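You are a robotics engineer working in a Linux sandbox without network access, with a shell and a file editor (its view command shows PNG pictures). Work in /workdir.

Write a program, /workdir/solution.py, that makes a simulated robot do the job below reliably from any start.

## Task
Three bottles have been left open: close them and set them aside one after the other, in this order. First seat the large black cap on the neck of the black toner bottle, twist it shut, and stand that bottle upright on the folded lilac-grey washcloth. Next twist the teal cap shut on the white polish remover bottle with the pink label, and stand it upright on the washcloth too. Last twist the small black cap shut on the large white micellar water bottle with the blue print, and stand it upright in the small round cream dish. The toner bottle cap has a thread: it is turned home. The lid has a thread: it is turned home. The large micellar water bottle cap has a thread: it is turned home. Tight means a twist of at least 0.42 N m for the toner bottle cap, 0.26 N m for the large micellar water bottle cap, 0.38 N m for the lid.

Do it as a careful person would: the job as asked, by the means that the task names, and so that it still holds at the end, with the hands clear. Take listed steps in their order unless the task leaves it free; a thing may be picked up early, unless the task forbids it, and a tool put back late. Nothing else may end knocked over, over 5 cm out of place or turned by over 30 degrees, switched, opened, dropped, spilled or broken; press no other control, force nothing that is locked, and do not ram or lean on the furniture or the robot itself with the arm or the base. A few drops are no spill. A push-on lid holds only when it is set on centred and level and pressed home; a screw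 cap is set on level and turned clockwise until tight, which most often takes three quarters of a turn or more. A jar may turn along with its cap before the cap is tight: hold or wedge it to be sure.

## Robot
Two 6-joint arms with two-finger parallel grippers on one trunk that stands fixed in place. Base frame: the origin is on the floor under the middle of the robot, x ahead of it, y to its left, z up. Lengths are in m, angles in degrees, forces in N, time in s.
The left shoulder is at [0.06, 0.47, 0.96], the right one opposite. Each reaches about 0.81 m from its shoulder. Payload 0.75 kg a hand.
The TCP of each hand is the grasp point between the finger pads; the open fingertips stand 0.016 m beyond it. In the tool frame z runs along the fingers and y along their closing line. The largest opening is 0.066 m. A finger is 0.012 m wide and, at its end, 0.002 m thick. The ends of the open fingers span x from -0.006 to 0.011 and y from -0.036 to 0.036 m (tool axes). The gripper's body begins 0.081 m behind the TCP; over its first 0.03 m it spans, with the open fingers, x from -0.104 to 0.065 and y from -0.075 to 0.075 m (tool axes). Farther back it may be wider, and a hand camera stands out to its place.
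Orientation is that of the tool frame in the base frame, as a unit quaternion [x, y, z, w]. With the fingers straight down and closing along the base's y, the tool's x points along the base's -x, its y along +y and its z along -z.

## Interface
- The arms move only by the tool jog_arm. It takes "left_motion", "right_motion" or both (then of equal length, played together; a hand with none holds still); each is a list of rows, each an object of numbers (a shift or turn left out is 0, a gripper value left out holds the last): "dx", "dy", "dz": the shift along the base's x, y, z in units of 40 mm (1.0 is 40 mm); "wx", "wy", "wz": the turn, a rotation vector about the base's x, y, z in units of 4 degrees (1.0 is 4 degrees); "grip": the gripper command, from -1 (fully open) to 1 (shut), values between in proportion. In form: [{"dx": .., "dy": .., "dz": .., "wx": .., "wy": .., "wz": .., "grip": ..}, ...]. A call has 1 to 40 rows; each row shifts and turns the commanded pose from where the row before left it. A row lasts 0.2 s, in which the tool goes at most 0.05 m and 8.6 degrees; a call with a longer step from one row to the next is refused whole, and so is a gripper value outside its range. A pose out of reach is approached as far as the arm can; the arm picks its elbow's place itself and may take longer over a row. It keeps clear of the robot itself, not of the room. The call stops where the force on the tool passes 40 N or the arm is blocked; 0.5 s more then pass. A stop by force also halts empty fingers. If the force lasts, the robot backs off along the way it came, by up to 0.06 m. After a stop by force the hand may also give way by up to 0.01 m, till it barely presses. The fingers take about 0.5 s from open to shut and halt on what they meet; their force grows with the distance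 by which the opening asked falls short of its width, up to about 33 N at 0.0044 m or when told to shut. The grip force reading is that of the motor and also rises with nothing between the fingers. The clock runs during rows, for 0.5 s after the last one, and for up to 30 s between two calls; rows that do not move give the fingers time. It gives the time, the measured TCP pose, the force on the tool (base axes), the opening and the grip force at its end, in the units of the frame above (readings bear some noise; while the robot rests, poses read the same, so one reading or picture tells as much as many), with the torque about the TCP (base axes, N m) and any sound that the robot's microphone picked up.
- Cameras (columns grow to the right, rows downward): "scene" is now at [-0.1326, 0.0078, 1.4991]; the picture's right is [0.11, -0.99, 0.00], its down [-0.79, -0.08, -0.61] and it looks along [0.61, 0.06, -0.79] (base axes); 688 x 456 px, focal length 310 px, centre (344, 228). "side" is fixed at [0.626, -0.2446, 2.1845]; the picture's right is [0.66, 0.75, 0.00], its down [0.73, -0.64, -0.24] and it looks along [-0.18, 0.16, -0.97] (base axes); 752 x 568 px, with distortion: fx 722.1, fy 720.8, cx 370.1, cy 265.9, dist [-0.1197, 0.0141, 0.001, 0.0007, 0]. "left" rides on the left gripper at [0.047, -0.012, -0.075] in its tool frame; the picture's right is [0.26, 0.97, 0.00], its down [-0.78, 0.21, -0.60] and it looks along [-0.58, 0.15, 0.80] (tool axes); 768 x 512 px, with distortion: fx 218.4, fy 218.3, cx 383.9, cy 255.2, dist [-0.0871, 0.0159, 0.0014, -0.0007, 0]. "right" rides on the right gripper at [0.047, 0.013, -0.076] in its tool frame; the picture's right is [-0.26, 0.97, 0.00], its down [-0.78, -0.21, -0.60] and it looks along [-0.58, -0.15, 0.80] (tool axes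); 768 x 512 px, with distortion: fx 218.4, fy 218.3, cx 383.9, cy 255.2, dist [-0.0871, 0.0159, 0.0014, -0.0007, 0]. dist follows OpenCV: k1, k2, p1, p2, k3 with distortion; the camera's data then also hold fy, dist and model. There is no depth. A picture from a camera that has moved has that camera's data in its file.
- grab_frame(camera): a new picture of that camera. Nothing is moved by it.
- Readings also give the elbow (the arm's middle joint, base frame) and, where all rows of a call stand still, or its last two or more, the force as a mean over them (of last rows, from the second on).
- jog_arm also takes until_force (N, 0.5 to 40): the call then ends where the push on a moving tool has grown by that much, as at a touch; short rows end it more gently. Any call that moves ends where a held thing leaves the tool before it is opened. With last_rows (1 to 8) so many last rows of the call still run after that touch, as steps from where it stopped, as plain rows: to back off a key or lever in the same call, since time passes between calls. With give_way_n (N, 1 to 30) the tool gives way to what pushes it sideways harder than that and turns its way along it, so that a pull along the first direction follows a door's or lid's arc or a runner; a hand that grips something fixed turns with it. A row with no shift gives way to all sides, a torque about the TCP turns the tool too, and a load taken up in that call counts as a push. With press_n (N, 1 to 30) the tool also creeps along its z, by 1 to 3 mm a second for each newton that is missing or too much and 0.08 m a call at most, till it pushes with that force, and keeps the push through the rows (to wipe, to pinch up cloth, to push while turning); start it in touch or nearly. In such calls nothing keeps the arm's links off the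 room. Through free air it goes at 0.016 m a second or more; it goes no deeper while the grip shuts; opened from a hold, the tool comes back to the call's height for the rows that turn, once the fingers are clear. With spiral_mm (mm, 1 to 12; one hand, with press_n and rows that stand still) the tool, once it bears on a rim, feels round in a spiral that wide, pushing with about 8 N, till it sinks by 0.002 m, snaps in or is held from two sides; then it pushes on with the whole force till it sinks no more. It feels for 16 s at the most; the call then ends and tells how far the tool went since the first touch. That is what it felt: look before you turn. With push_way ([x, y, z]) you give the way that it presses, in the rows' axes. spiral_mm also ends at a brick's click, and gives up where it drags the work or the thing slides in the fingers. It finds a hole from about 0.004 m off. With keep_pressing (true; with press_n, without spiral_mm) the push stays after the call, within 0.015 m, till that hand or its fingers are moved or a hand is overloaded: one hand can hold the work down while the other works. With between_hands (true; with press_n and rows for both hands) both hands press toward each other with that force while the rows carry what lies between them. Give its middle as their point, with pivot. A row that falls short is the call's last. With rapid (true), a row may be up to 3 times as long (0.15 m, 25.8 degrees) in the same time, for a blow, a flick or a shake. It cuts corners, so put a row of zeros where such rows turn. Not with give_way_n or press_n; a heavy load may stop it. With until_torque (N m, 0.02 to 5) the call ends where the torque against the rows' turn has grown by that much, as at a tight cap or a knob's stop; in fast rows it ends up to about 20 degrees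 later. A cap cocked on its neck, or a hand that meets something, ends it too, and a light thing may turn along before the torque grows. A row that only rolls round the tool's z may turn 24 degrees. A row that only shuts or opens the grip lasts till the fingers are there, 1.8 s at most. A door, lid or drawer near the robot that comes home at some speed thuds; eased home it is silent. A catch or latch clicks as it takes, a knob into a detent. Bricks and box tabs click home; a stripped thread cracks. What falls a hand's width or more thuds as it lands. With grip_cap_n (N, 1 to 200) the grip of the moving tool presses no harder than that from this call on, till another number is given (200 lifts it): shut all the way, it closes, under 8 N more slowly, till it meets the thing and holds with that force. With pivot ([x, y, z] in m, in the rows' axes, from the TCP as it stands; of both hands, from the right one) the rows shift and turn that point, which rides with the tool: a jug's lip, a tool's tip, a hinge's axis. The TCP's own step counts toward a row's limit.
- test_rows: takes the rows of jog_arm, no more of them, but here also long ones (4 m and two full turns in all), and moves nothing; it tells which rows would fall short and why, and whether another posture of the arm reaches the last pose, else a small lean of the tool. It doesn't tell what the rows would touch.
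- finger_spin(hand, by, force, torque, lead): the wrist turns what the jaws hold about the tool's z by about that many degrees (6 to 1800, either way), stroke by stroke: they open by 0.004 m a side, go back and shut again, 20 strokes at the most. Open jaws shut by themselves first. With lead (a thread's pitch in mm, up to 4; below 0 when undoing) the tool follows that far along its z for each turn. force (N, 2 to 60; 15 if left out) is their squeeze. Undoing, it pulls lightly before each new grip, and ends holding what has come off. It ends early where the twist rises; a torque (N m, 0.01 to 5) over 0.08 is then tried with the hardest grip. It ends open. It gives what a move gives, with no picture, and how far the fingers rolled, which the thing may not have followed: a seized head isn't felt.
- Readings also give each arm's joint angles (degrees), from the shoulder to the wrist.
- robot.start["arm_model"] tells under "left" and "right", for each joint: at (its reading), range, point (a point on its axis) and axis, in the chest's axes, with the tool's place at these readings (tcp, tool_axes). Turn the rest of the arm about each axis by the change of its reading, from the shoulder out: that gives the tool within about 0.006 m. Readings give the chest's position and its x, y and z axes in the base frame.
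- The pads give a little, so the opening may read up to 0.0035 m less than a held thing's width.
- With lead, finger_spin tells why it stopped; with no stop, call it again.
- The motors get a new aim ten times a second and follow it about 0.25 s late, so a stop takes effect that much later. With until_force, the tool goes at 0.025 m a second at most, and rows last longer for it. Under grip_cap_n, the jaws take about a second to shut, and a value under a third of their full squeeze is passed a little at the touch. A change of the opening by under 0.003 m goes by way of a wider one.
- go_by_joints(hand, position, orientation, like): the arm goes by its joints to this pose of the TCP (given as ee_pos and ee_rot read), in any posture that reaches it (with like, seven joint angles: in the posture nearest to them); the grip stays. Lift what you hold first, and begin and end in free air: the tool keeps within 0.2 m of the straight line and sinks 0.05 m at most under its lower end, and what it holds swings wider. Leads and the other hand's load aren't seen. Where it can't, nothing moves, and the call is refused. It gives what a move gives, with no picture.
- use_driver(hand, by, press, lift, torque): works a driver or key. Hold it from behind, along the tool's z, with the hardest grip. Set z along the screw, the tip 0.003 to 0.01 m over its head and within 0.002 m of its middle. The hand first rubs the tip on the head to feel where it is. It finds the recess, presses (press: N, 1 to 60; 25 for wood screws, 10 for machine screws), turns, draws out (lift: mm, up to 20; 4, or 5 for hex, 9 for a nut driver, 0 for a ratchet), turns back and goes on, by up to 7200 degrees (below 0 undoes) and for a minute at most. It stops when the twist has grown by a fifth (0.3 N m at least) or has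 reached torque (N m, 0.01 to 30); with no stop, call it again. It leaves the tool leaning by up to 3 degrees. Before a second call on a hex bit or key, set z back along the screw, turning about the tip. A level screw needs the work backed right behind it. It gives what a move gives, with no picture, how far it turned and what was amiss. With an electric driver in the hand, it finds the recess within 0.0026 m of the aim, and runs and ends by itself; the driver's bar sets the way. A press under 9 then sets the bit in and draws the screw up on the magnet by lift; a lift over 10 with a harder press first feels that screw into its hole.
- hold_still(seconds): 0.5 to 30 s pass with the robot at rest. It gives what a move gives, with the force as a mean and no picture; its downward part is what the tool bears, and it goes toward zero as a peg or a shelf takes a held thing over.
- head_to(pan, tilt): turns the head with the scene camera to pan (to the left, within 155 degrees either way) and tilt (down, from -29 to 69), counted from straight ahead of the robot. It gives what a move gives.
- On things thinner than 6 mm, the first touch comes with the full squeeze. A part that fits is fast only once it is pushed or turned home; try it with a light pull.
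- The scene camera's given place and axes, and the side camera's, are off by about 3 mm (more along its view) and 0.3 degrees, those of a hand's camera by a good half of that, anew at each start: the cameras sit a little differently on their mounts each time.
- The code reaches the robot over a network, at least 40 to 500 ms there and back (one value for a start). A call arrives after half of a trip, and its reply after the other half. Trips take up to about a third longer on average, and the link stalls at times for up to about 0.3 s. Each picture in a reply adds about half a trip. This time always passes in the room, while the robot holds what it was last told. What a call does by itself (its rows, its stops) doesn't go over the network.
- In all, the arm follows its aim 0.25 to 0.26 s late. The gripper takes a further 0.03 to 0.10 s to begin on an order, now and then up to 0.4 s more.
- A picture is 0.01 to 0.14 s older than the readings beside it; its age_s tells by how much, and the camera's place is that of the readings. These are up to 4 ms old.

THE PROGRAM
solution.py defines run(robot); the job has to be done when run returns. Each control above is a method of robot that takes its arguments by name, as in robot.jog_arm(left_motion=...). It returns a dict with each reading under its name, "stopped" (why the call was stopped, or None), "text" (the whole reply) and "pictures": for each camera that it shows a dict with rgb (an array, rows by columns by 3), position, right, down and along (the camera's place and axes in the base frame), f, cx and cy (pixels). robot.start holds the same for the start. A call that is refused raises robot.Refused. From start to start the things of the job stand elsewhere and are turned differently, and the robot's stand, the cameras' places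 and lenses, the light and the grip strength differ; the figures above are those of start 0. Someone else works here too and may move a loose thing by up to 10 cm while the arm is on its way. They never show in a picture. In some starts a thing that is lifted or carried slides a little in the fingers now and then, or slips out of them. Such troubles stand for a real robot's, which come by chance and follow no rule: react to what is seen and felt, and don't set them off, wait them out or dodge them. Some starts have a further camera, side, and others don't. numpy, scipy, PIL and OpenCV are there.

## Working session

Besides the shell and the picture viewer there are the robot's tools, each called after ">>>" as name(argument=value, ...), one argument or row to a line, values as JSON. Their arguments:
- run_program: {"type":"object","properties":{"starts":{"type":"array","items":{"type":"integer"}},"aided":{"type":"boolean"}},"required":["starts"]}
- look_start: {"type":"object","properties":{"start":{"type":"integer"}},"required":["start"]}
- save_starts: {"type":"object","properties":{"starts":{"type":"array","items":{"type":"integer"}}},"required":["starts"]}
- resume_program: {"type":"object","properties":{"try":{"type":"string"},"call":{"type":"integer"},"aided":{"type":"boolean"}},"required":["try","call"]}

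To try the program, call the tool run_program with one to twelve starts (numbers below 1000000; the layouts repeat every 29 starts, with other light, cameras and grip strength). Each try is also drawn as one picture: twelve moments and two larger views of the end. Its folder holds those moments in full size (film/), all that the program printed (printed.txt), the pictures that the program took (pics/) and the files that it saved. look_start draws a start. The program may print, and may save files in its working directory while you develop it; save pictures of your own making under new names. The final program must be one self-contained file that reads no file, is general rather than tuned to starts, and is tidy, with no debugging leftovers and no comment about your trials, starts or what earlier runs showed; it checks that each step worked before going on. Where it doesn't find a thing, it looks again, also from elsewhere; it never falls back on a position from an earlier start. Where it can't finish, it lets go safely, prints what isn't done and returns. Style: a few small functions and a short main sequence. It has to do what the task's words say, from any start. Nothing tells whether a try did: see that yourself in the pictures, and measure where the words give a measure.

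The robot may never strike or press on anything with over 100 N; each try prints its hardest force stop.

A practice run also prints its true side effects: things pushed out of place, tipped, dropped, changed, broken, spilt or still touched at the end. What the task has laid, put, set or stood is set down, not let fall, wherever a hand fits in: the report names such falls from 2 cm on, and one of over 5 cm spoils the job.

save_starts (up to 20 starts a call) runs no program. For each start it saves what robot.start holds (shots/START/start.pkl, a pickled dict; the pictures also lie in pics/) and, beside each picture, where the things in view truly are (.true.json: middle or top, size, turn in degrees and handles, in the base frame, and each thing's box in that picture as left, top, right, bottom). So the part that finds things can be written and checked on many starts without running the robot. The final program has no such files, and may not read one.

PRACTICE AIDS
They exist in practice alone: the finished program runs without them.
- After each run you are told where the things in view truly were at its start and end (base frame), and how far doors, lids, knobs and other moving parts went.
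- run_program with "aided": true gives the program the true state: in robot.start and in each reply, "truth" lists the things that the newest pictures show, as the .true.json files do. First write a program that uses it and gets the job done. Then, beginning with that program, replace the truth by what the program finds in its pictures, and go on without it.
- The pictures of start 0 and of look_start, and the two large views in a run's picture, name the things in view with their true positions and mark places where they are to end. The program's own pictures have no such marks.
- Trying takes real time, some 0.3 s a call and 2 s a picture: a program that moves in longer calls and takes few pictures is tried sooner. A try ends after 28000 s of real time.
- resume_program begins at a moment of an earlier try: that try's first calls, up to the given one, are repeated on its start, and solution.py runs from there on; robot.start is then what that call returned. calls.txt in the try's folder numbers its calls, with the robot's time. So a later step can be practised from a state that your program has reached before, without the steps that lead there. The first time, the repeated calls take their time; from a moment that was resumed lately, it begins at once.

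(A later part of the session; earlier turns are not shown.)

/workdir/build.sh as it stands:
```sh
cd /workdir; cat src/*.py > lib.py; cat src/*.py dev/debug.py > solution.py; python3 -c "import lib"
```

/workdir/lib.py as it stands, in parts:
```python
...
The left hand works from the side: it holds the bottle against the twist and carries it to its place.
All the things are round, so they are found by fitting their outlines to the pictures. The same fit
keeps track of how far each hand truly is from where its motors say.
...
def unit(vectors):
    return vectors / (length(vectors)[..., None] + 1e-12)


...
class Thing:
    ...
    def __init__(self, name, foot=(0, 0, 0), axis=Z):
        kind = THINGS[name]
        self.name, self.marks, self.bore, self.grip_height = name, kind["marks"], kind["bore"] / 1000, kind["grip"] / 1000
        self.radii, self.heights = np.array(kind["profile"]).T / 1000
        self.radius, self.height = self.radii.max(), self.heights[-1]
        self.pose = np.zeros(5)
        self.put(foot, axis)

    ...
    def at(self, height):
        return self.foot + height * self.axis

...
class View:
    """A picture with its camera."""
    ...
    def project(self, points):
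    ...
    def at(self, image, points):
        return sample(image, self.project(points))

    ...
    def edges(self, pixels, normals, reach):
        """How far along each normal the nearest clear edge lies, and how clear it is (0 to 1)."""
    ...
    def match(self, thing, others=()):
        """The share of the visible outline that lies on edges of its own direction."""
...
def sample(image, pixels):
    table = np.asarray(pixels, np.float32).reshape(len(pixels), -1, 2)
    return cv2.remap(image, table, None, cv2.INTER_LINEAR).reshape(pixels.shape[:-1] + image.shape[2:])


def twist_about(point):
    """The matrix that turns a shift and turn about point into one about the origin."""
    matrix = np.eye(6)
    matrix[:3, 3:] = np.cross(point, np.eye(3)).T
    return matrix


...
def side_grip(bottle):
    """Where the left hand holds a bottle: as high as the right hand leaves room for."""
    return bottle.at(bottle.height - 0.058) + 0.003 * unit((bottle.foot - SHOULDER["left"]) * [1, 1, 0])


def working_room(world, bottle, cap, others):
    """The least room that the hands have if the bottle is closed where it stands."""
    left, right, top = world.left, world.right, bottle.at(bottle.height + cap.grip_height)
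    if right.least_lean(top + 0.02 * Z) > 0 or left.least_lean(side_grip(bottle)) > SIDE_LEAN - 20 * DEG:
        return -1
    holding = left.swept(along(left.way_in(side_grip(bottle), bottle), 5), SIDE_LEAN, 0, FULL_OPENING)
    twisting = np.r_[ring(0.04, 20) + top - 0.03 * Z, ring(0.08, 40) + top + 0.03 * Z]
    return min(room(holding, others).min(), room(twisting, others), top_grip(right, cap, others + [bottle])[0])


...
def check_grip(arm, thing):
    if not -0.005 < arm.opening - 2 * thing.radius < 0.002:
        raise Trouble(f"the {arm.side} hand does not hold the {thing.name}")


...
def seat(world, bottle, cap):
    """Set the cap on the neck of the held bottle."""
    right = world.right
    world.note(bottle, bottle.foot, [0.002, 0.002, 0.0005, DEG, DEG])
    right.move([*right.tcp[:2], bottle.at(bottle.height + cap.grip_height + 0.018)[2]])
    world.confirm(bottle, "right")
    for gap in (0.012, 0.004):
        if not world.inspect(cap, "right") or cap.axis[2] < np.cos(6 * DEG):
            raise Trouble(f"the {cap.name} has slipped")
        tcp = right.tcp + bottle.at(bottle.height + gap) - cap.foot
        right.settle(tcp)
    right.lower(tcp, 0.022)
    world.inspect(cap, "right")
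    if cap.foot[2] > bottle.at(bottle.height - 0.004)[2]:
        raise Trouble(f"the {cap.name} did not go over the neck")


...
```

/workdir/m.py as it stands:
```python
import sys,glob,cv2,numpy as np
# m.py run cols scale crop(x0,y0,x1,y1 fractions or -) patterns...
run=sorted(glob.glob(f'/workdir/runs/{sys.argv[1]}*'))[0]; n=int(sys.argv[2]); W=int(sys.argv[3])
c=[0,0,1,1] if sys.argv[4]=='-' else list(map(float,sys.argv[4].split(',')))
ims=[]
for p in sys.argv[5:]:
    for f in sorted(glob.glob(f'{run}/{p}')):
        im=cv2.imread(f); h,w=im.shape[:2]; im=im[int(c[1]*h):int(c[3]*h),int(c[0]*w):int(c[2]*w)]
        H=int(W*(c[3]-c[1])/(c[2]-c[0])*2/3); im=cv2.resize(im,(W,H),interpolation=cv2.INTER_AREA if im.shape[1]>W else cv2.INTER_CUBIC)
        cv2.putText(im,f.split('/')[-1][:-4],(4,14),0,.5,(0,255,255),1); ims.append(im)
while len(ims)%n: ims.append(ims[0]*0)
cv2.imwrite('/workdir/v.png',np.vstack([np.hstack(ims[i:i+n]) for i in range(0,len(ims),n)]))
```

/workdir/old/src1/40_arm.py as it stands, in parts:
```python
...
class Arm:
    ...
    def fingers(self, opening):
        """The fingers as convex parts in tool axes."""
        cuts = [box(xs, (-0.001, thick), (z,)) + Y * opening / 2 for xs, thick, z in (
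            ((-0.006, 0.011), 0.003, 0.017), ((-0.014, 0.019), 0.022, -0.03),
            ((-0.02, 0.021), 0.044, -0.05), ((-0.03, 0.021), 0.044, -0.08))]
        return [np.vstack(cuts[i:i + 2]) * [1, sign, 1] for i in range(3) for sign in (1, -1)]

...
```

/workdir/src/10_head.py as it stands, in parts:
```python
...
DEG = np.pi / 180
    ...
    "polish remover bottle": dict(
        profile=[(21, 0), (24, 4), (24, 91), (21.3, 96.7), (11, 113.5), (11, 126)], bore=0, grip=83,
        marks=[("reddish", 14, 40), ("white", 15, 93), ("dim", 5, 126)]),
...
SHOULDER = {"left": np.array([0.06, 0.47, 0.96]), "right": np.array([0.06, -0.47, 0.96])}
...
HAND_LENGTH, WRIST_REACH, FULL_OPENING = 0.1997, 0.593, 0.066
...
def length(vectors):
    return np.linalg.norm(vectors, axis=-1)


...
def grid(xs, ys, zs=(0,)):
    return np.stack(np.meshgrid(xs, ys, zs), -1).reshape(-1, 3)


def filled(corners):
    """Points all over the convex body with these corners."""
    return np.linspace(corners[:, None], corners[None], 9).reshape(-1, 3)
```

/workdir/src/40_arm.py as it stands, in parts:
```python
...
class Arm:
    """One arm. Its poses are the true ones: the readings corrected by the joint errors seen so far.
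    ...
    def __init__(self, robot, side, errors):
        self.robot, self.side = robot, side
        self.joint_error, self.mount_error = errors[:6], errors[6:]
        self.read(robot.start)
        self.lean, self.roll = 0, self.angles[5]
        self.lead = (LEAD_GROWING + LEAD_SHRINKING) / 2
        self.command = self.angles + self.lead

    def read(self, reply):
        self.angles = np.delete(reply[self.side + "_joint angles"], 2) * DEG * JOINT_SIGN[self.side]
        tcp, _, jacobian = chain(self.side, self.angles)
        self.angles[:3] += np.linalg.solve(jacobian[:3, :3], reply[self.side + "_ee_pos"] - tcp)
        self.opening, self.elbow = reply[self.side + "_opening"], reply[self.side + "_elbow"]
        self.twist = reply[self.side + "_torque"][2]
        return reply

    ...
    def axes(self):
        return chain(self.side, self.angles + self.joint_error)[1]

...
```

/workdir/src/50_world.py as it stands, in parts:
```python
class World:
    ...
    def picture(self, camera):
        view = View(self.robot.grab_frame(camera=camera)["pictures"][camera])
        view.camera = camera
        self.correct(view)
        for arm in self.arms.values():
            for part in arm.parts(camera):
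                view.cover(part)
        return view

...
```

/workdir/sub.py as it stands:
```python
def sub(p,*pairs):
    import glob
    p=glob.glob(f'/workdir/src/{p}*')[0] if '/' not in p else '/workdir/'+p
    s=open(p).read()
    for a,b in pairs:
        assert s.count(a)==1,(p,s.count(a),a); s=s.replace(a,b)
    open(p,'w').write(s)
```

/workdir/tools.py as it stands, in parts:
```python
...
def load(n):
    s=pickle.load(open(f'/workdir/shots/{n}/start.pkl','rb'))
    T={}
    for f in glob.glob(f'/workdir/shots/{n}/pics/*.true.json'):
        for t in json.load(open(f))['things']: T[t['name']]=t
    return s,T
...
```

View /workdir/v.png

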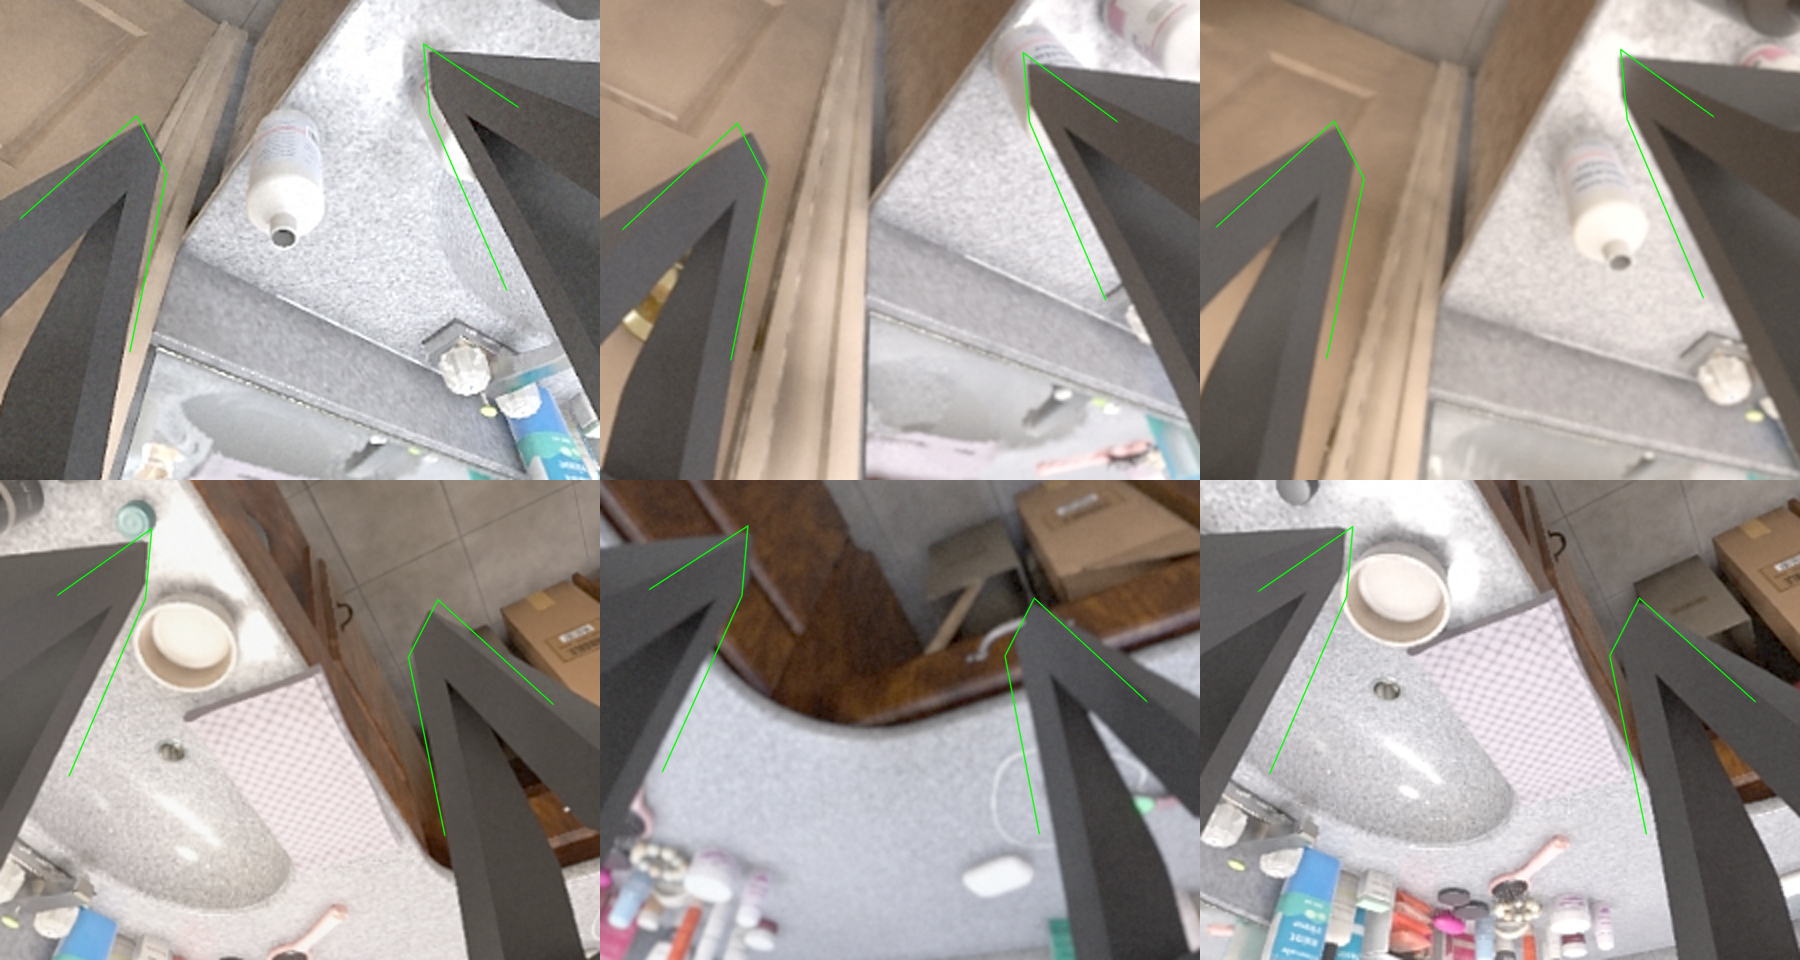

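```bash
cd /workdir && cat > a14.py <<'E'
from tools import *
from lib import *
from scipy.optimize import least_squares
Vs=[]
for n in range(40):
    s,T=load(n)
    for a in ('right','left'):
        v=View(s['pictures'][a]); R=Rot.from_quat(s[a+'_ee_rot']).as_matrix(); p=s[a+'_ee_pos']
        v.eye0=(v.eye-p)@R; v.axes=R.T@v.axes; v.eye=v.eye0.copy(); v.directions=None; v.image=v.image[:,:620].copy(); Vs.append(v)
P=np.array([[.018,.052,-.03],[.0092,.034,.016],[-.003,.033,.016],[-.010,.036,-.03]])
def pts(P):
    A=[np.linspace(a,b,k+2)[1:-1] for a,b,k in zip(P,P[1:],(15,6,15))]; t=[np.tile(unit(b-a),(k,1)) for a,b,k in zip(P,P[1:],(15,6,15))]
    A=np.vstack(A); t=np.vstack(t); m=[1,-1,1]; return np.r_[A,A*m],np.r_[t,t*m]
M=np.zeros((len(Vs),3))
for it,reach in enumerate((10,10,6,4,3,2,2)):
    obs=[]; A,t=pts(P)
    for v,m in zip(Vs,M):
        v.eye=v.eye0+m; u=v.project(A); nr=unit(v.project(A+.001*t)-u)[:,::-1]*[-1,1]; o,c=v.edges(u,nr,reach); obs.append((u+o[:,None]*nr,nr,c))
    def res(x):
        Q=P.copy(); Q[:,:2]=x[:8].reshape(4,2)/1e3; A,_=pts(Q); r=[x[8:]/1.7*.7,(x[:8]-P[:,:2].ravel()*1e3)/3]
        for v,m,(u,nr,c) in zip(Vs,x[8:].reshape(-1,3)/1e3,obs):
            v.eye=v.eye0+m; r.append(((v.project(A)-u)*nr).sum(1)*c**.5)
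        return np.concatenate(r)
    x=least_squares(res,np.r_[P[:,:2].ravel(),M.ravel()]*1e3,loss='soft_l1',f_scale=max(1,reach/4),max_nfev=6); r=x.fun[248:]
    P[:,:2]=x.x[:8].reshape(4,2)/1e3; M=x.x[8:].reshape(-1,3)/1e3
    print((P[:,:2]*1e3).ravel().round(1),np.median(abs(r)).round(2),np.mean(abs(r)>1).round(3))
print(M[::2].mean(0)*1e3,M[1::2].mean(0)*1e3,M.std(0)*1e3,abs(M).max(0)*1e3); print(M[:2]*1e3); print(np.median(r.reshape(80,-1)[::2],0).round(1))
E
time python3 a14.py
```

```text
[ 18.4  52.9   9.3  32.8  -1.3  32.7 -14.8  35.6] 0.5 0.274
[ 18.2  54.    9.3  32.6  -1.3  32.5 -17.4  37. ] 0.26 0.133
[ 18.   54.3   9.2  32.7  -1.2  32.6 -17.4  37.1] 0.19 0.078
[ 17.9  54.6   9.2  32.7  -1.2  32.6 -17.4  37.1] 0.15 0.045
[ 17.9  54.7   9.2  32.7  -1.2  32.6 -17.3  37.1] 0.14 0.029
[ 17.8  54.8   9.2  32.7  -1.2  32.6 -17.4  37.1] 0.13 0.016
[ 17.8  54.8   9.2  32.8  -1.2  32.6 -17.4  37.1] 0.13 0.014
[-0.0741 -0.0798 -0.2606] [0.0486 0.2669 0.0559] [1.4671 1.2837 2.0399] [ 3.5866  3.093  11.2221]
[[ -0.4227  -0.9929   0.5799]
 [  2.4889  -2.2642 -11.2221]]
[ 0.1  0.1  0.1  0.  -0.  -0.  -0.1 -0.  -0.1 -0.1 -0.1 -0.2 -0.1 -0.1 -0.2  0.  -0.  -0.1 -0.  -0.  -0.1  0.1  0.1  0.   0.1  0.1  0.   0.   0.  -0.   0.  -0.  -0.  -0.  -0.1 -0.   0.1  0.1  0.1
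  0.  -0.  -0.  -0.1 -0.1 -0.1 -0.2 -0.1 -0.2 -0.2 -0.2 -0.2  0.  -0.  -0.  -0.  -0.1 -0.  -0.  -0.  -0.  -0.  -0.   0.  -0.  -0.1 -0.  -0.  -0.  -0.1 -0.1 -0.  -0.1]
real	0m44.604s
user	0m51.061s
sys	0m1.459s
```

```bash
cd /workdir && python3 - <<'E'
from sub import sub
sub('10',("# How far a joint's command","FINGER_OUTLINE = np.array([[17.8, 54.8, -30], [9.2, 32.8, 16], [-1.2, 32.6, 16], [-17.4, 37.1, -30]]) / 1000\n# How far a joint's command"))
sub('40',('''    def correct(self, view):
        """Put the hand's camera where it truly is. Returns its twist per change of the errors."""
''','''    def find_mount(self, view):
        """Measure how far the hand's camera is off its given place, by where it sees the dark open fingers."""
        steps, grey, score = np.arange(-0.006, 0.0061, 0.0005), view.image.mean(2), 0
        shifts = grid(steps, steps, steps)
        for sign in (1, -1):
            corners = FINGER_OUTLINE * [1, sign, 1]
            for start, end in zip(corners, corners[1:]):
                pixels = view.project((np.linspace(start, end, 14)[1:-1] - shifts[:, None]) @ self.axes.T + self.tcp)
                outward = sign * unit(np.gradient(pixels, axis=1))[..., ::-1] * [-1, 1]
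                inside, outside = sample(grey, pixels - outward), sample(grey, pixels + outward)
                score += np.tanh((outside - inside) / 80).mean(1) * length(end - start) ** 0.5
        self.mount_error = shifts[np.argmax(score)]

    def correct(self, view):
        """Put the hand's camera where it truly is. Returns its twist per change of the joint errors."""
'''),
("        return np.c_[twist_about(tcp) @ jacobian, np.r_[axes, np.zeros((3, 3))]]\n","        return twist_about(tcp) @ jacobian\n"),
("def __init__(self, robot, side, errors):","def __init__(self, robot, side, joint_error):"),
("errors[:6], errors[6:]","joint_error, np.zeros(3)"))
sub('50',('{"right": slice(0, 9), "left": slice(9, 18), "scene": slice(18, 24)}','{"right": slice(0, 6), "left": slice(6, 12), "scene": slice(12, 18)}'),
("slice(24 + 5 * i, 29 + 5 * i)","slice(18 + 5 * i, 23 + 5 * i)"),
("np.r_[np.array([1, 1, 1.5, 2.5, 2.5, 3]) * DEG, [0.0015] * 3]","np.array([1, 1, 1.5, 2.5, 2.5, 3]) * DEG"),
('''        arm = self.arms[view.camera]
        contours''','''        arm = self.arms[view.camera]
        arm.find_mount(view)
        self.correct(view)
        contours'''))
E
sed -i 's/self.mount_error = shifts\[np.argmax(score)\]/self.mount_error += shifts[np.argmax(score)]/' src/40_arm.py; sh build.sh
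cat >> a14.py <<'E'
import types
E=[]
for n in range(40):
    s,T=load(n)
    for a in ('right','left'):
        v=View(s['pictures'][a]); arm=Arm(types.SimpleNamespace(start=s),a,np.zeros(6)); arm.find_mount(v); E.append(arm.mount_error)
E=np.array(E); d=(E-M)*1e3; print(E[:2]*1e3,E.std(0)*1e3,np.median(d,0),np.percentile(abs(d),90,axis=0)); i=np.where(length(d)>1.5)[0]; print(i,E[i]*1e3,M[i]*1e3)
E
python3 a14.py | tail -n +13
```

```text
[[-0.5 -1.   1. ]
 [ 6.  -1.  -6. ]] [1.8023 1.3925 2.4909] [ 0.0209  0.1353 -0.0252] [2.4679 1.1417 5.4138]
[ 1  5  7  9 11 13 17 19 23 25 27 31 37 39 43 45 53 59 61 63 65 69 71 73 79] [[ 6.  -1.  -6. ]
 [ 1.   0.5  4. ]
 [ 2.   1.  -2.5]
 [ 2.  -0.5 -6. ]
 [-0.5  3.5 -4.5]
 [ 4.5 -0.5 -4.5]
 [ 0.   0.5 -4. ]
 [ 1.5  1.5 -0.5]
 [ 2.   2.5 -5. ]
 [ 1.5  1.5 -4. ]
 [ 0.   1.  -4. ]
 [ 2.5  2.  -6. ]
 [ 3.   3.5 -4. ]
 [ 3.5  2.5 -6. ]
 [ 4.5  2.  -5.5]
 [ 2.5  0.  -6. ]
 [ 1.5 -1.  -5. ]
 [ 1.   0.5 -4. ]
 [ 3.5  2.5 -3. ]
 [ 0.5  3.5 -2.5]
 [-1.5 -0.5  0. ]
 [ 0.5  1.5 -2. ]
 [ 3.  -2.  -5. ]
 [ 2.5  2.5 -5.5]
 [ 3.   2.5 -0.5]] [[  2.4889  -2.2642 -11.2221]
 [  1.5293   0.3542   2.589 ]
 [  0.9374   0.6371  -0.0237]
 [  0.6798  -1.251   -3.0159]
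 [ -1.9152   2.7702  -1.0616]
 [  2.5663  -1.2812  -0.4066]
 [ -1.9784  -0.4547   0.3297]
 [ -0.7815   0.3468   4.5156]
 [ -0.7107   1.1142   1.8397]
 [ -1.3589   0.1255   2.5427]
 [ -1.4906   0.3923   0.1896]
 [  0.0369   0.7935  -0.1316]
 [  0.8116   2.3596   0.5825]
 [  0.9004   1.2389   0.119 ]
 [  1.9895   0.9      0.5805]
 [ -0.5786  -1.3745   1.5784]
 [ -0.594   -1.8335   0.3633]
 [ -1.1253  -0.3811   0.4965]
 [  1.0427   1.391    2.1015]
 [ -1.3675   2.538    1.6671]
 [ -2.4071  -1.0116   2.5142]
 [ -1.5097   0.4686   2.3975]
 [ -0.0378  -3.093    2.0474]
 [ -0.1185   1.1656   0.9896]
 [  3.2098   2.2959  -2.1605]]
```

```bash
cd /workdir && python3 - <<'E'
from sub import sub
p='src/40_arm.py'; s=open(p).read()
a=s.index("    def find_mount"); b=s.index("    def correct")
s=s[:a]+'''    def find_mount(self, view):
        """Learn how far the hand's camera is off its given place, by where it sees the dark open fingers."""
        grey, shifts = view.image.mean(2), MOUNT_SHIFTS[:, None] - self.mount_error
        for sign in (1, -1):
            corners = FINGER_OUTLINE * [1, sign, 1]
            for start, end in zip(corners, corners[1:]):
                pixels = view.project((np.linspace(start, end, 12)[1:-1] - shifts) @ self.axes.T + self.tcp)
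                outward = sign * unit(np.gradient(pixels, axis=1))[..., ::-1] * [-1, 1]
                contrast = sample(grey, pixels + outward) - sample(grey, pixels - outward)
                self.mount_evidence += np.tanh(np.abs(contrast) / 60).mean(1)
        self.mount_error = MOUNT_SHIFTS[np.argmax(self.mount_evidence)]

'''+s[b:]
open(p,'w').write(s)
sub('40',("        self.read(robot.start)\n","        self.mount_evidence = -(length(MOUNT_SHIFTS) / 0.012) ** 2\n        self.read(robot.start)\n"))
sub('10',('''    return np.linspace(corners[:, None], corners[None], 9).reshape(-1, 3)
''','''    return np.linspace(corners[:, None], corners[None], 9).reshape(-1, 3)


MOUNT_SHIFTS = grid(*[np.linspace(-0.005, 0.005, 21)] * 3)
'''))
sub('50',('''        arm.find_mount(view)
        self.correct(view)
''',''),('''        for arm in self.arms.values():
            for part''','''        if camera in self.arms and self.arms[camera].opening > FULL_OPENING - 0.001:
            self.arms[camera].find_mount(view)
            self.correct(view)
        for arm in self.arms.values():
            for part'''))
sub('60',(" + 0.003 * unit((bottle.foot - SHOULDER[\"left\"]) * [1, 1, 0])",""))
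sub('70',("-0.005 < arm.opening","-0.008 < arm.opening"),("bottle.at(bottle.height + gap)","bottle.at(bottle.mouth + gap)"),("bottle.height - 0.004","bottle.mouth - 0.004"),("bottle.height + cap.grip_height + 0.018","bottle.mouth + cap.grip_height + 0.018"))
sub('20',("        self.pose = np.zeros(5)\n","        self.mouth = kind.get(\"mouth\", 1000 * self.height) / 1000\n        self.pose = np.zeros(5)\n"))
sub('10',("bore=0, grip=83,","bore=0, grip=83, mouth=133,"))
sub('60',("bottle.height - 0.058","bottle.mouth - 0.058"),("bottle.at(bottle.height + cap","bottle.at(bottle.mouth + cap"))
E
sh build.sh
cat > s.sh <<'E'
# summary of a run's log: s.sh RUN [from-call]
for f in /workdir/runs/$1*/log.txt; do echo == $f; awk -v n=${2:-0} '{if(match($0,/#[0-9]+/)){c=substr($0,RSTART+1,RLENGTH-1)+0; if(c>=n) on=1}} on' $f | grep -v '^#[0-9]* [0-9]*s.*\]$\|miss\|^>>\|LOOK\|<< let_go\|<< bring\|<< route\|<< carry\|<< fetch\|^ *File\|^ *[~^]' | sed 's/  */ /g' | cut -c1-200; done
E
```

```text
(no output)
```

>>> run_program(
  starts=[0],
  aided=true,
)

```text
start 0: the program ran to its end; ended at 564 s after 343 calls; force stops 0; side effects: micellar is still touched; micellar/cap is still touched; micellar/cap does not stay where it was left; picture: runs/010_start0/film.png
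truly, at the start (base frame, m): toner bottle middle [0.4, -0.158, 0.898], turned 88.0 degrees; washcloth middle [0.589, 0.177, 0.825], its own corners [[0.654, 0.322, 0.823], [0.438, 0.142, 0.823], [0.441, 0.136, 0.829], [0.656, 0.316, 0.829]], 53% lying open; polish remover bottle middle [0.511, -0.196, 0.886], turned -155.0 degrees; large micellar water bottle middle [0.528, -0.327, 0.887], turned 59.0 degrees; trinket dish middle [0.45, -0.017, 0.837], turned -53.0 degrees; toner bottle cap middle [0.304, -0.078, 0.84], turned -135.0 degrees; lid middle [0.346, -0.035, 0.829], turned -135.0 degrees; large micellar water bottle cap middle [0.396, -0.071, 0.829], turned -135.0 degrees; door knob middle [0.57, -0.591, 0.977], turned to -0.0 degrees (shut 0.0, open 50.0)
truly, at the end (base frame, m): toner bottle middle [0.644, 0.224, 0.906], turned 122.0 degrees; washcloth middle [0.589, 0.177, 0.825], its own corners [[0.654, 0.322, 0.823], [0.439, 0.142, 0.823], [0.441, 0.136, 0.829], [0.656, 0.316, 0.829]], 53% lying open; polish remover bottle middle [0.585, 0.169, 0.895], turned -119.0 degrees; large micellar water bottle middle [0.45, -0.19, 0.887], turned 78.0 degrees; trinket dish middle [0.45, -0.017, 0.837], turned -53.0 degrees; large micellar water bottle cap middle [0.45, -0.189, 0.963], turned 18.0 degrees; lid middle [0.585, 0.17, 0.956], turned -169.0 degrees; cold tap middle [0.847, -0.167, 0.866], turned to 0.0 degrees (shut 0.0, open 120.0); door knob middle [0.57, -0.591, 0.977], turned to -0.0 degrees (shut 0.0, open 50.0)
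truly, parts that move: door knob turns from 0 (shut) to 50 (open) degrees: -0 at the start, -0 to -0 on the way, -0 at the end; cold tap turns from 0 (shut) to 120 (open) degrees: 0 at the start, 0 to 0 on the way, 0 at the end; hot tap turns from 0 (shut) to 120 (open) degrees: 0 at the start, 0 to 0 on the way, 0 at the end; floss box lid turns from 0 (shut) to 110 (open) degrees: -0 at the start, -0 to -0 on the way, -0 at the end; latch bolt slides from 0 (shut) to 13 (open) mm: -0 at the start, -0 to -0 on the way, -0 at the end
run
    try: _run(Spy(robot))
         ~~~~^^^^^^^^^^^^
  File "solution.py", line 957, in run
    seat(world, bottle, cap)
    ~~~~^^^^^^^^^^^^^^^^^^^^
  File "solution.py", line 1027, in g
    try: r=f(*a,**k)
           ~^^^^^^^^
  File "solution.py", line 911, in seat
    raise Trouble(f"the {cap.name} did not go over the neck")
<run_path>.Trouble: the small black cap did not go over the neck
```

```bash
cd /workdir && sh s.sh 010 30; grep 'LOOK left' runs/010*/log.txt | sed -n '1p;4p;$p'; grep 'LOOK right' runs/010*/log.txt | sed -n '1p;4p;$p'
```

```text
== /workdir/runs/010_start0/log.txt
<< take #31 | lar [ 0.3035 -0.0797 0.82 ] err[-1.5 -1.7 -1. ] yaw -134 tilt 1 z[0.82, 0.861]
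<< take #51 | ton [ 0.3954 -0.1582 0.82 ] err[-3.5 0.8 -1. ] yaw 88 tilt 1 z[0.821, 0.978]
 HELD large black cap True 0.84 [ 2.2 0. 38.8] [-0.031 -0.031 -0.999] foot [ 0.3772 -0.1749 0.9894] err[-4.7 0.3 -1.6] yaw 21 tilt 3 z[0.99, 1.033]
 HELD large black cap True 0.93 [ 3.4 -0.1 36.2] [-0.071 -0.026 -0.997] foot [ 0.3948 -0.158 0.9899] err[-4.6 0.6 -1.2] yaw 21 tilt 3 z[0.99, 1.033]
 HELD large black cap True 0.93 [ 2.8 -0.3 36.5] [-0.055 -0.022 -0.998] foot [ 0.3936 -0.1593 0.9682] err[-4.7 0.3 -1.9] yaw 20 tilt 2 z[0.969, 1.01]
<< seat #66 | ton [ 0.3953 -0.1586 0.82 ] err[-4.4 0.3 -4. ] yaw 88 tilt 1 z[0.824, 0.981] | lar [ 0.3936 -0.1593 0.9682] err[-4.7 0.3 -1.9] yaw 20 tilt 2 z[0.969, 1.01]
<< tighten #85 | lar [ 0.3936 -0.1593 0.9682] err[-2.7 -1.7 4.1] yaw 120 tilt 0 z[0.964, 1.004]
<< set_down #117 | ton [0.6416 0.2232 0.832 ] err[-2.4 -0.8 4. ] yaw 122 tilt 1 z[0.827, 0.984]
<< stand #119 | ton [0.6417 0.224 0.832 ] err[-2.3 0. 4. ] yaw 122 tilt 1 z[0.827, 0.984] | lar [0.6364 0.2201 0.9669] err[-6.6 -3.7 -3.2] yaw 158 tilt 1 z[0.97, 1.01]
<< work_place #119 [ 0.4102 -0.1843 0.82 ] | pol [ 0.5058 -0.1965 0.82 ] err[-5.2 -0.5 0.5] yaw -155 tilt 0 z[0.82, 0.953] | tea [ 0.3425 -0.0353 0.82 ] err[-3.5 -0.3 -0. ] yaw -135 tilt 0 z[0.82, 0.8
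<< take #136 | pol [ 0.5058 -0.1967 0.8199] err[-4.2 -0.7 -0.6] yaw -155 tilt 1 z[0.82, 0.954]
<< set_down #153 | pol [ 0.4117 -0.1841 0.82 ] err[-3.3 0.9 0.5] yaw -147 tilt 0 z[0.82, 0.953]
<< take #170 | tea [ 0.3423 -0.0352 0.82 ] err[-4.6 0.8 0. ] yaw -135 tilt 0 z[0.82, 0.838]
<< take #187 | pol [ 0.4103 -0.1855 0.82 ] err[-4.7 -0.5 -0.5] yaw -147 tilt 0 z[0.82, 0.953]
 HELD teal cap True 0.88 [ 1.7 0.3 17.5] [-0.004 -0.02 -1. ] foot [ 0.3876 -0.2037 0.9739] err[-2.5 1.4 1.9] yaw 60 tilt 1 z[0.972, 0.99]
 HELD teal cap True 0.89 [ 1.2 -0.1 17.7] [-0.001 -0.019 -1. ] foot [ 0.41 -0.1849 0.9644] err[-3.1 0.2 0.4] yaw 60 tilt 1 z[0.964, 0.982]
 HELD teal cap True 0.93 [ 0.8 0.2 17.7] [-0.002 -0.016 -1. ] foot [ 0.412 -0.1834 0.9447] err[-3.1 0.6 0.7] yaw 60 tilt 1 z[0.944, 0.963]
<< seat #207 | pol [ 0.4103 -0.1856 0.8199] err[-5.1 -1.2 -2.6] yaw -147 tilt 0 z[0.823, 0.956] | tea [ 0.412 -0.1834 0.9447] err[-3.1 0.6 0.7] yaw 60 tilt 1 z[0.944, 0.963]
<< tighten #226 | tea [ 0.412 -0.1834 0.9447] err[-2.1 1.6 -1.3] yaw 159 tilt 2 z[0.945, 0.964]
<< set_down #257 | pol [0.583 0.1669 0.832 ] err[-2. -2.1 3.5] yaw -119 tilt 0 z[0.828, 0.961]
<< stand #259 | pol [0.5834 0.1685 0.832 ] err[-1.6 -0.5 3.5] yaw -119 tilt 0 z[0.828, 0.961] | tea [0.5793 0.1688 0.95 ] err[-5.9 -1.4 3. ] yaw -169 tilt 0 z[0.947, 0.965]
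<< work_place #259 [ 0.4458 -0.1902 0.82 ] | mic [ 0.5243 -0.3271 0.8201] err[-3.7 -0.1 0.1] yaw 59 tilt 0 z[0.82, 0.954] | sma [ 0.392 -0.0705 0.82 ] err[-4. 0.5 -0. ] yaw -135 tilt 0 z[0.82, 0.838]
<< take #270 | mic [ 0.5238 -0.3276 0.8201] err[-5.2 0.4 0.1] yaw 59 tilt 0 z[0.82, 0.954]
<< set_down #288 | mic [ 0.4457 -0.1889 0.82 ] err[-4.3 1.1 0. ] yaw 78 tilt 0 z[0.82, 0.954]
<< take #300 | sma [ 0.3918 -0.0712 0.82 ] err[-4.2 -0.2 -1. ] yaw -136 tilt 0 z[0.821, 0.839]
<< take #326 | mic [ 0.4459 -0.1889 0.82 ] err[-4.1 1.1 -0. ] yaw 77 tilt 0 z[0.82, 0.954]
 HELD small black cap True 0.76 [ 3.3 0.1 19.8] [-0.015 -0. -1. ] foot [ 0.4221 -0.2037 0.9727] err[-2. 1.3 1.7] yaw 18 tilt 1 z[0.971, 0.99]
 HELD small black cap True 0.96 [ 2.7 0. 20.2] [-0.012 -0.004 -1. ] foot [ 0.4457 -0.1895 0.9648] err[-3.4 0.5 -0.2] yaw 17 tilt 0 z[0.965, 0.983]
 HELD small black cap True 0.90 [ 2. -0.6 20.7] [-0.001 -0.011 -1. ] foot [ 0.4467 -0.1873 0.9532] err[-3.5 1.7 -0.8] yaw 18 tilt 1 z[0.953, 0.972]
!! seat #343 the small black cap did not go over the neck
Traceback (most recent call last):
<run_path>.Trouble: the small black cap did not go over the neck

#36 LOOK left shift [-7.2 -4.8 -5.1] [ 1.5  0.6 -2.3] ton=0.92 dis=0.83 tea=0.85 sma=0.89 mic=0.79 pol=0.77 [-0.2  0.2 -0.4  2.7  1.8 -1.1] [ 3.  -2.  -2.5]
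#47 LOOK left shift [-0.1  0.2  0.6] [-0.1 -0.1 -0. ] ton=0.76 pol=0.74 [-0.7  0.2 -0.1  1.6  1.1 -0.7] [ 3.5 -2.5 -2. ]
#320 LOOK left shift [-0.   0.1 -0.3] [ 0. -0. -0.] mic=0.74 [-0.6  0.2 -0.1  1.6  1.3 -0.6] [ 3.5 -2.5 -2.5]
#7 LOOK right shift [ 0.5 -5.1  0.1] [-0.9  0.7  4.7] ton=0.72 dis=0.83 tea=0.88 lar=0.98 sma=0.92 [-0.4  0.1 -0.2 -0.2  1.2 -5.2] [ 0.5 -0.5  0. ]
#12 LOOK right shift [ 1.3 -0.4  0.1] [-0.  -0.3 -0. ] ton=0.85 dis=0.95 tea=0.91 lar=0.92 sma=0.95 [-0.5  0.1 -0.4 -0.1  1.5 -5.1] [-1.5  0.   0.5]
#343 LOOK right shift [ 0.  -0.2  0.1] [ 0.  0. -0.] dis=0.99 mic=0.71 [-0.2 -0.  -0.   0.5  1.5 -5.1] [ 0.  -0.5 -0.5]
```

```bash
cd /workdir && cat > l.sh <<'E'
# l.sh RUN from to
awk -v a=$2 -v b=$3 '{if(match($0,/^#[0-9]+/)) c=substr($0,2,RLENGTH-1)+0} c>=a&&c<=b' /workdir/runs/$1*/log.txt | sed 's/  */ /g; s/\[ /[/g; s/, / /g' | awk '/^ miss/{sub(/\] \[.*/,"]"); printf "%s",$0; next}{printf "\n%s",$0}' | cut -c1-${4:-170}; echo
E
sh l.sh 010 24 34; sh l.sh 010 218 228; sh l.sh 010 333 343;  python3 m.py 010 3 600 .3,.15,.7,.75 'fit_030*' 'fit_034*' 'fit_054*' 'fit_29[6-9]*' 'fit_329*' 'fit_343*'
```

```text
#24 LOOK right shift [-0.6 -1.7 0.2] [-0. 0. -0.] ton=0.86 dis=0.82 tea=0.99 lar=0.83 [-0.6 -0. 0. 0.3 1.5 -4.8] [-1. -1.5 1. ]
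#25 77s R1 p [0.3004 -0.0742 0.8894] F [-8.3 -13.9 -0.5] T [0.32 -0.14 0.02] o 0.0659 0.1 q [-0.4 66.0 0.2] miss [-2.7 -1.1 -2.4]
#26 78s R1 p [0.3033 -0.0729 0.8923] F [-9.4 -13.3 -1.2] T [0.29 -0.29 0.01] o 0.0659 0.0 q [0.0 66.5 -0.4] miss [0.2 0.2 0.5]
#27 80s R5 p [0.3031 -0.0734 0.8527] F [1.0 2.2 5.5] T [-0.27 0.26 0.01] o 0.0659 0.1 q [-0.2 60.1 -0.4] miss [0. -0.3 -1.1]
#28 LOOK right shift [0.3 -0.7 0.4] [-0. -0. -0.] ton=0.76 dis=0.76 tea=0.97 lar=0.72 [-0.6 -0.1 0.1 0.2 1.5 -4.8] [-1. -1. 1.5]
#29 82s R1 p [0.3029 -0.0737 0.8525] F [-7.6 -14.5 0.4] T [0.35 -0.14 -0.02] o 0.0659 0.0 q [-0.2 60.5 -0.3] miss [0.4 -1.1 -0.9]
#30 83s R1 p [0.303 -0.0721 0.8533] F [0.2 -0.1 -6.9] T [-0.1 0.13 0.04] o 0.0659 0.0 q [-0.2 60.3 0.4] miss [0.5 0.5 -0.2]
#31 85s R4g p [0.3038 -0.0712 0.854] F [1.0 -0.6 -1.2] T [0.09 -0.01 -0.01] o 0.0374 32.7 q [-0.5 60.2 0.7]
<< take #31 | lar [0.3035 -0.0797 0.82 ] err[-1.5 -1.7 -1. ] yaw -134 tilt 1 z[0.82 0.861]
#32 88s R10 p [0.3041 -0.0709 1.0376] F [-10.0 -15.6 -7.2] T [0.24 -0.29 -0.03] o 0.0374 33.1 q [0.0 92.0 0.3] miss [0.1 0.2 -1.9]
#33 94s R25 p [0.3779 -0.1721 1.0416] F [10.2 11.5 1.0] T [0.05 -0.22 -0.05] o 0.0371 32.9 q [-0.5 88.8 -167.8] miss [0.2 2.1 1.9]
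#34 LOOK right shift [-0. 0.8 -0.1] [0.3 -0.1 0. ] ton=0.77 dis=0.99 tea=0.98 sma=0.75 mic=0.89 pol=0.82 [-0.6 -0.2 0.2 0.4 1.2 -4.8] [-1. -1. 1.5]
<< fetch_cap #34 | ton [0.3983 -0.1609 0.82 ] err[-1.7 -2.9 -0. ] yaw 88 tilt 0 z[0.82 0.976] | lar [0.3789 -0.1774 1.0074] err[-1.5 -3.5 0.4] yaw 21 tilt 4 z[1.005 1.048
>> take #34 toner bottle


#218 372s R2 p [0.4145 -0.1819 0.9634] F [-2.7 -2.1 -2.9] T [0.14 -0.08 0.04] o 0.0259 33.0 q [-0.5 75.7 -3.5]
#219 373s R2 p [0.4144 -0.1819 0.9636] F [1.6 2.7 -0.4] T [0.0 -0.03 0.09] o 0.0259 33.4 q [-0.5 75.8 11.6]
#220 374s R2 p [0.4143 -0.1818 0.9637] F [-1.1 1.7 -0.7] T [-0.08 0.06 0.05] o 0.0259 33.0 q [-0.5 75.8 26.6]
#221 376s R2 p [0.4142 -0.1818 0.9638] F [4.8 5.8 2.2] T [-0.13 0.34 0.07] o 0.0259 32.4 q [-0.5 75.8 41.4]
#222 377s R2 p [0.4139 -0.1817 0.9636] F [-3.8 -1.4 -3.0] T [0.1 -0.09 0.07] o 0.0259 32.8 q [-0.7 75.8 56.4]
#223 378s R2 p [0.4139 -0.1817 0.9637] F [-0.2 1.3 -0.5] T [-0.19 0.16 0.08] o 0.0259 32.9 q [-0.6 75.8 71.6]
#224 379s R2 p [0.4137 -0.1816 0.9638] F [-1.3 0.3 -0.9] T [0.01 -0.05 0.44] o 0.0259 32.9 q [-0.6 75.9 85.5]
#225 381s R1 p [0.4129 -0.1817 0.9642] F [-8.4 -6.4 -5.1] T [0.28 -0.14 0.51] o 0.0259 32.9 q [-0.6 76.1 89.1]
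#226 382s R1 p [0.4131 -0.1812 0.9643] F [4.8 5.1 3.6] T [-0.32 0.45 0.55] o 0.0259 33.0 q [-0.6 76.0 93.2]
<< tighten #226 | tea [0.412 -0.1834 0.9447] err[-2.1 1.6 -1.3] yaw 159 tilt 2 z[0.945 0.964]
>> let_go #226 teal cap
#227 383s R2 p [0.4131 -0.1811 0.9644] F [0.0 -0.1 -0.4] T [0.24 0.12 0.2] o 0.0259 33.1 q [-0.8 76.0 93.2] miss [0. 0.1 0.1]
#228 385s R4g p [0.4127 -0.1813 0.9652] F [-5.7 -4.3 -5.5] T [0.22 -0.31 -0.03] o 0.0659 0.0 q [-0.8 76.2 93.4]


#333 LOOK right shift [-0.3 -0.2 -0.3] [-0.1 0.1 0. ] dis=0.97 mic=0.93 [-0.2 0. -0. 0.5 1.5 -5.1] [0. -0.5 -0.5]
 HELD small black cap True 0.96 [2.7 0. 20.2] [-0.012 -0.004 -1. ] foot [0.4457 -0.1895 0.9648] err[-3.4 0.5 -0.2] yaw 17 tilt 0 z[0.965 0.983]
#334 554s R1 p [0.4488 -0.1869 0.9799] F [17.8 13.2 2.8] T [-0.15 0.33 -0.04] o 0.024 33.2 q [-0.5 82.5 -168.0] miss [0.5 0.4 1.7]
#335 555s R1 p [0.4478 -0.1864 0.9785] F [1.5 2.5 4.5] T [-0.21 0.1 -0.03] o 0.024 32.9 q [-0.3 82.1 -168.0] miss [-0.5 0.9 0.3]
#336 556s R1 p [0.4481 -0.1875 0.9761] F [-15.0 -11.5 -5.7] T [0.29 -0.25 0.0] o 0.024 32.9 q [-0.5 82.4 -168.1] miss [-0.2 -0.2 -2.1]
#337 557s R1 p [0.4484 -0.1877 0.9766] F [7.5 5.4 -2.3] T [-0.13 0.38 -0.02] o 0.024 33.0 q [-0.6 82.5 -167.7] miss [0.1 -0.4 -1.6]
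#338 558s R1 p [0.4485 -0.1877 0.9784] F [0.2 0.8 -8.2] T [0.23 -0.35 -0.01] o 0.024 32.8 q [-0.6 82.5 -167.7] miss [0.2 -0.4 0.2]
#339 559s R2 p [0.4475 -0.1867 0.9742] F [3.4 2.0 5.8] T [-0.26 0.29 -0.01] o 0.024 33.2 q [-0.3 81.7 -168.2] miss [-0.8 0.6 -1. ]
#340 561s R1 p [0.4478 -0.1861 0.9739] F [9.9 7.8 14.7] T [-0.39 0.4 0.01] o 0.024 32.7 q [-0.3 81.3 -168.2] miss [-0.5 1.2 1.7]
#341 562s R2 p [0.4481 -0.186 0.9739] F [8.8 7.4 16.5] T [-0.37 0.37 -0.05] o 0.024 32.9 q [-0.3 81.2 -168.2] miss [-0.2 1.3 4.7]
#342 563s R3 p [0.4491 -0.186 0.9739] F [8.2 7.7 18.8] T [-0.4 0.44 -0.02] o 0.024 32.6 q [-0.5 80.8 -168.0] miss [0.8 1.3 7.6]
#343 LOOK right shift [0. -0.2 0.1] [0. 0. -0.] dis=0.99 mic=0.71 [-0.2 -0. -0. 0.5 1.5 -5.1] [0. -0.5 -0.5]
 HELD small black cap True 0.90 [2. -0.6 20.7] [-0.001 -0.011 -1. ] foot [0.4467 -0.1873 0.9532] err[-3.5 1.7 -0.8] yaw 18 tilt 1 z[0.953 0.972]
!! seat #343 the small black cap did not go over the neck
Traceback (most recent call last):
 File "solution.py" line 1036 in run
 try: _run(Spy(robot))
 ~~~~^^^^^^^^^^^^
 File "solution.py" line 957 in run
 seat(world bottle cap)
 ~~~~^^^^^^^^^^^^^^^^^^^^
 File "solution.py" line 1027 in g
 try: r=f(*a,**k)
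 ~^^^^^^^^
 File "solution.py" line 911 in seat
 raise Trouble(f"the {cap.name} did not go over the neck")
<run_path>.Trouble: the small black cap did not go over the neck
```

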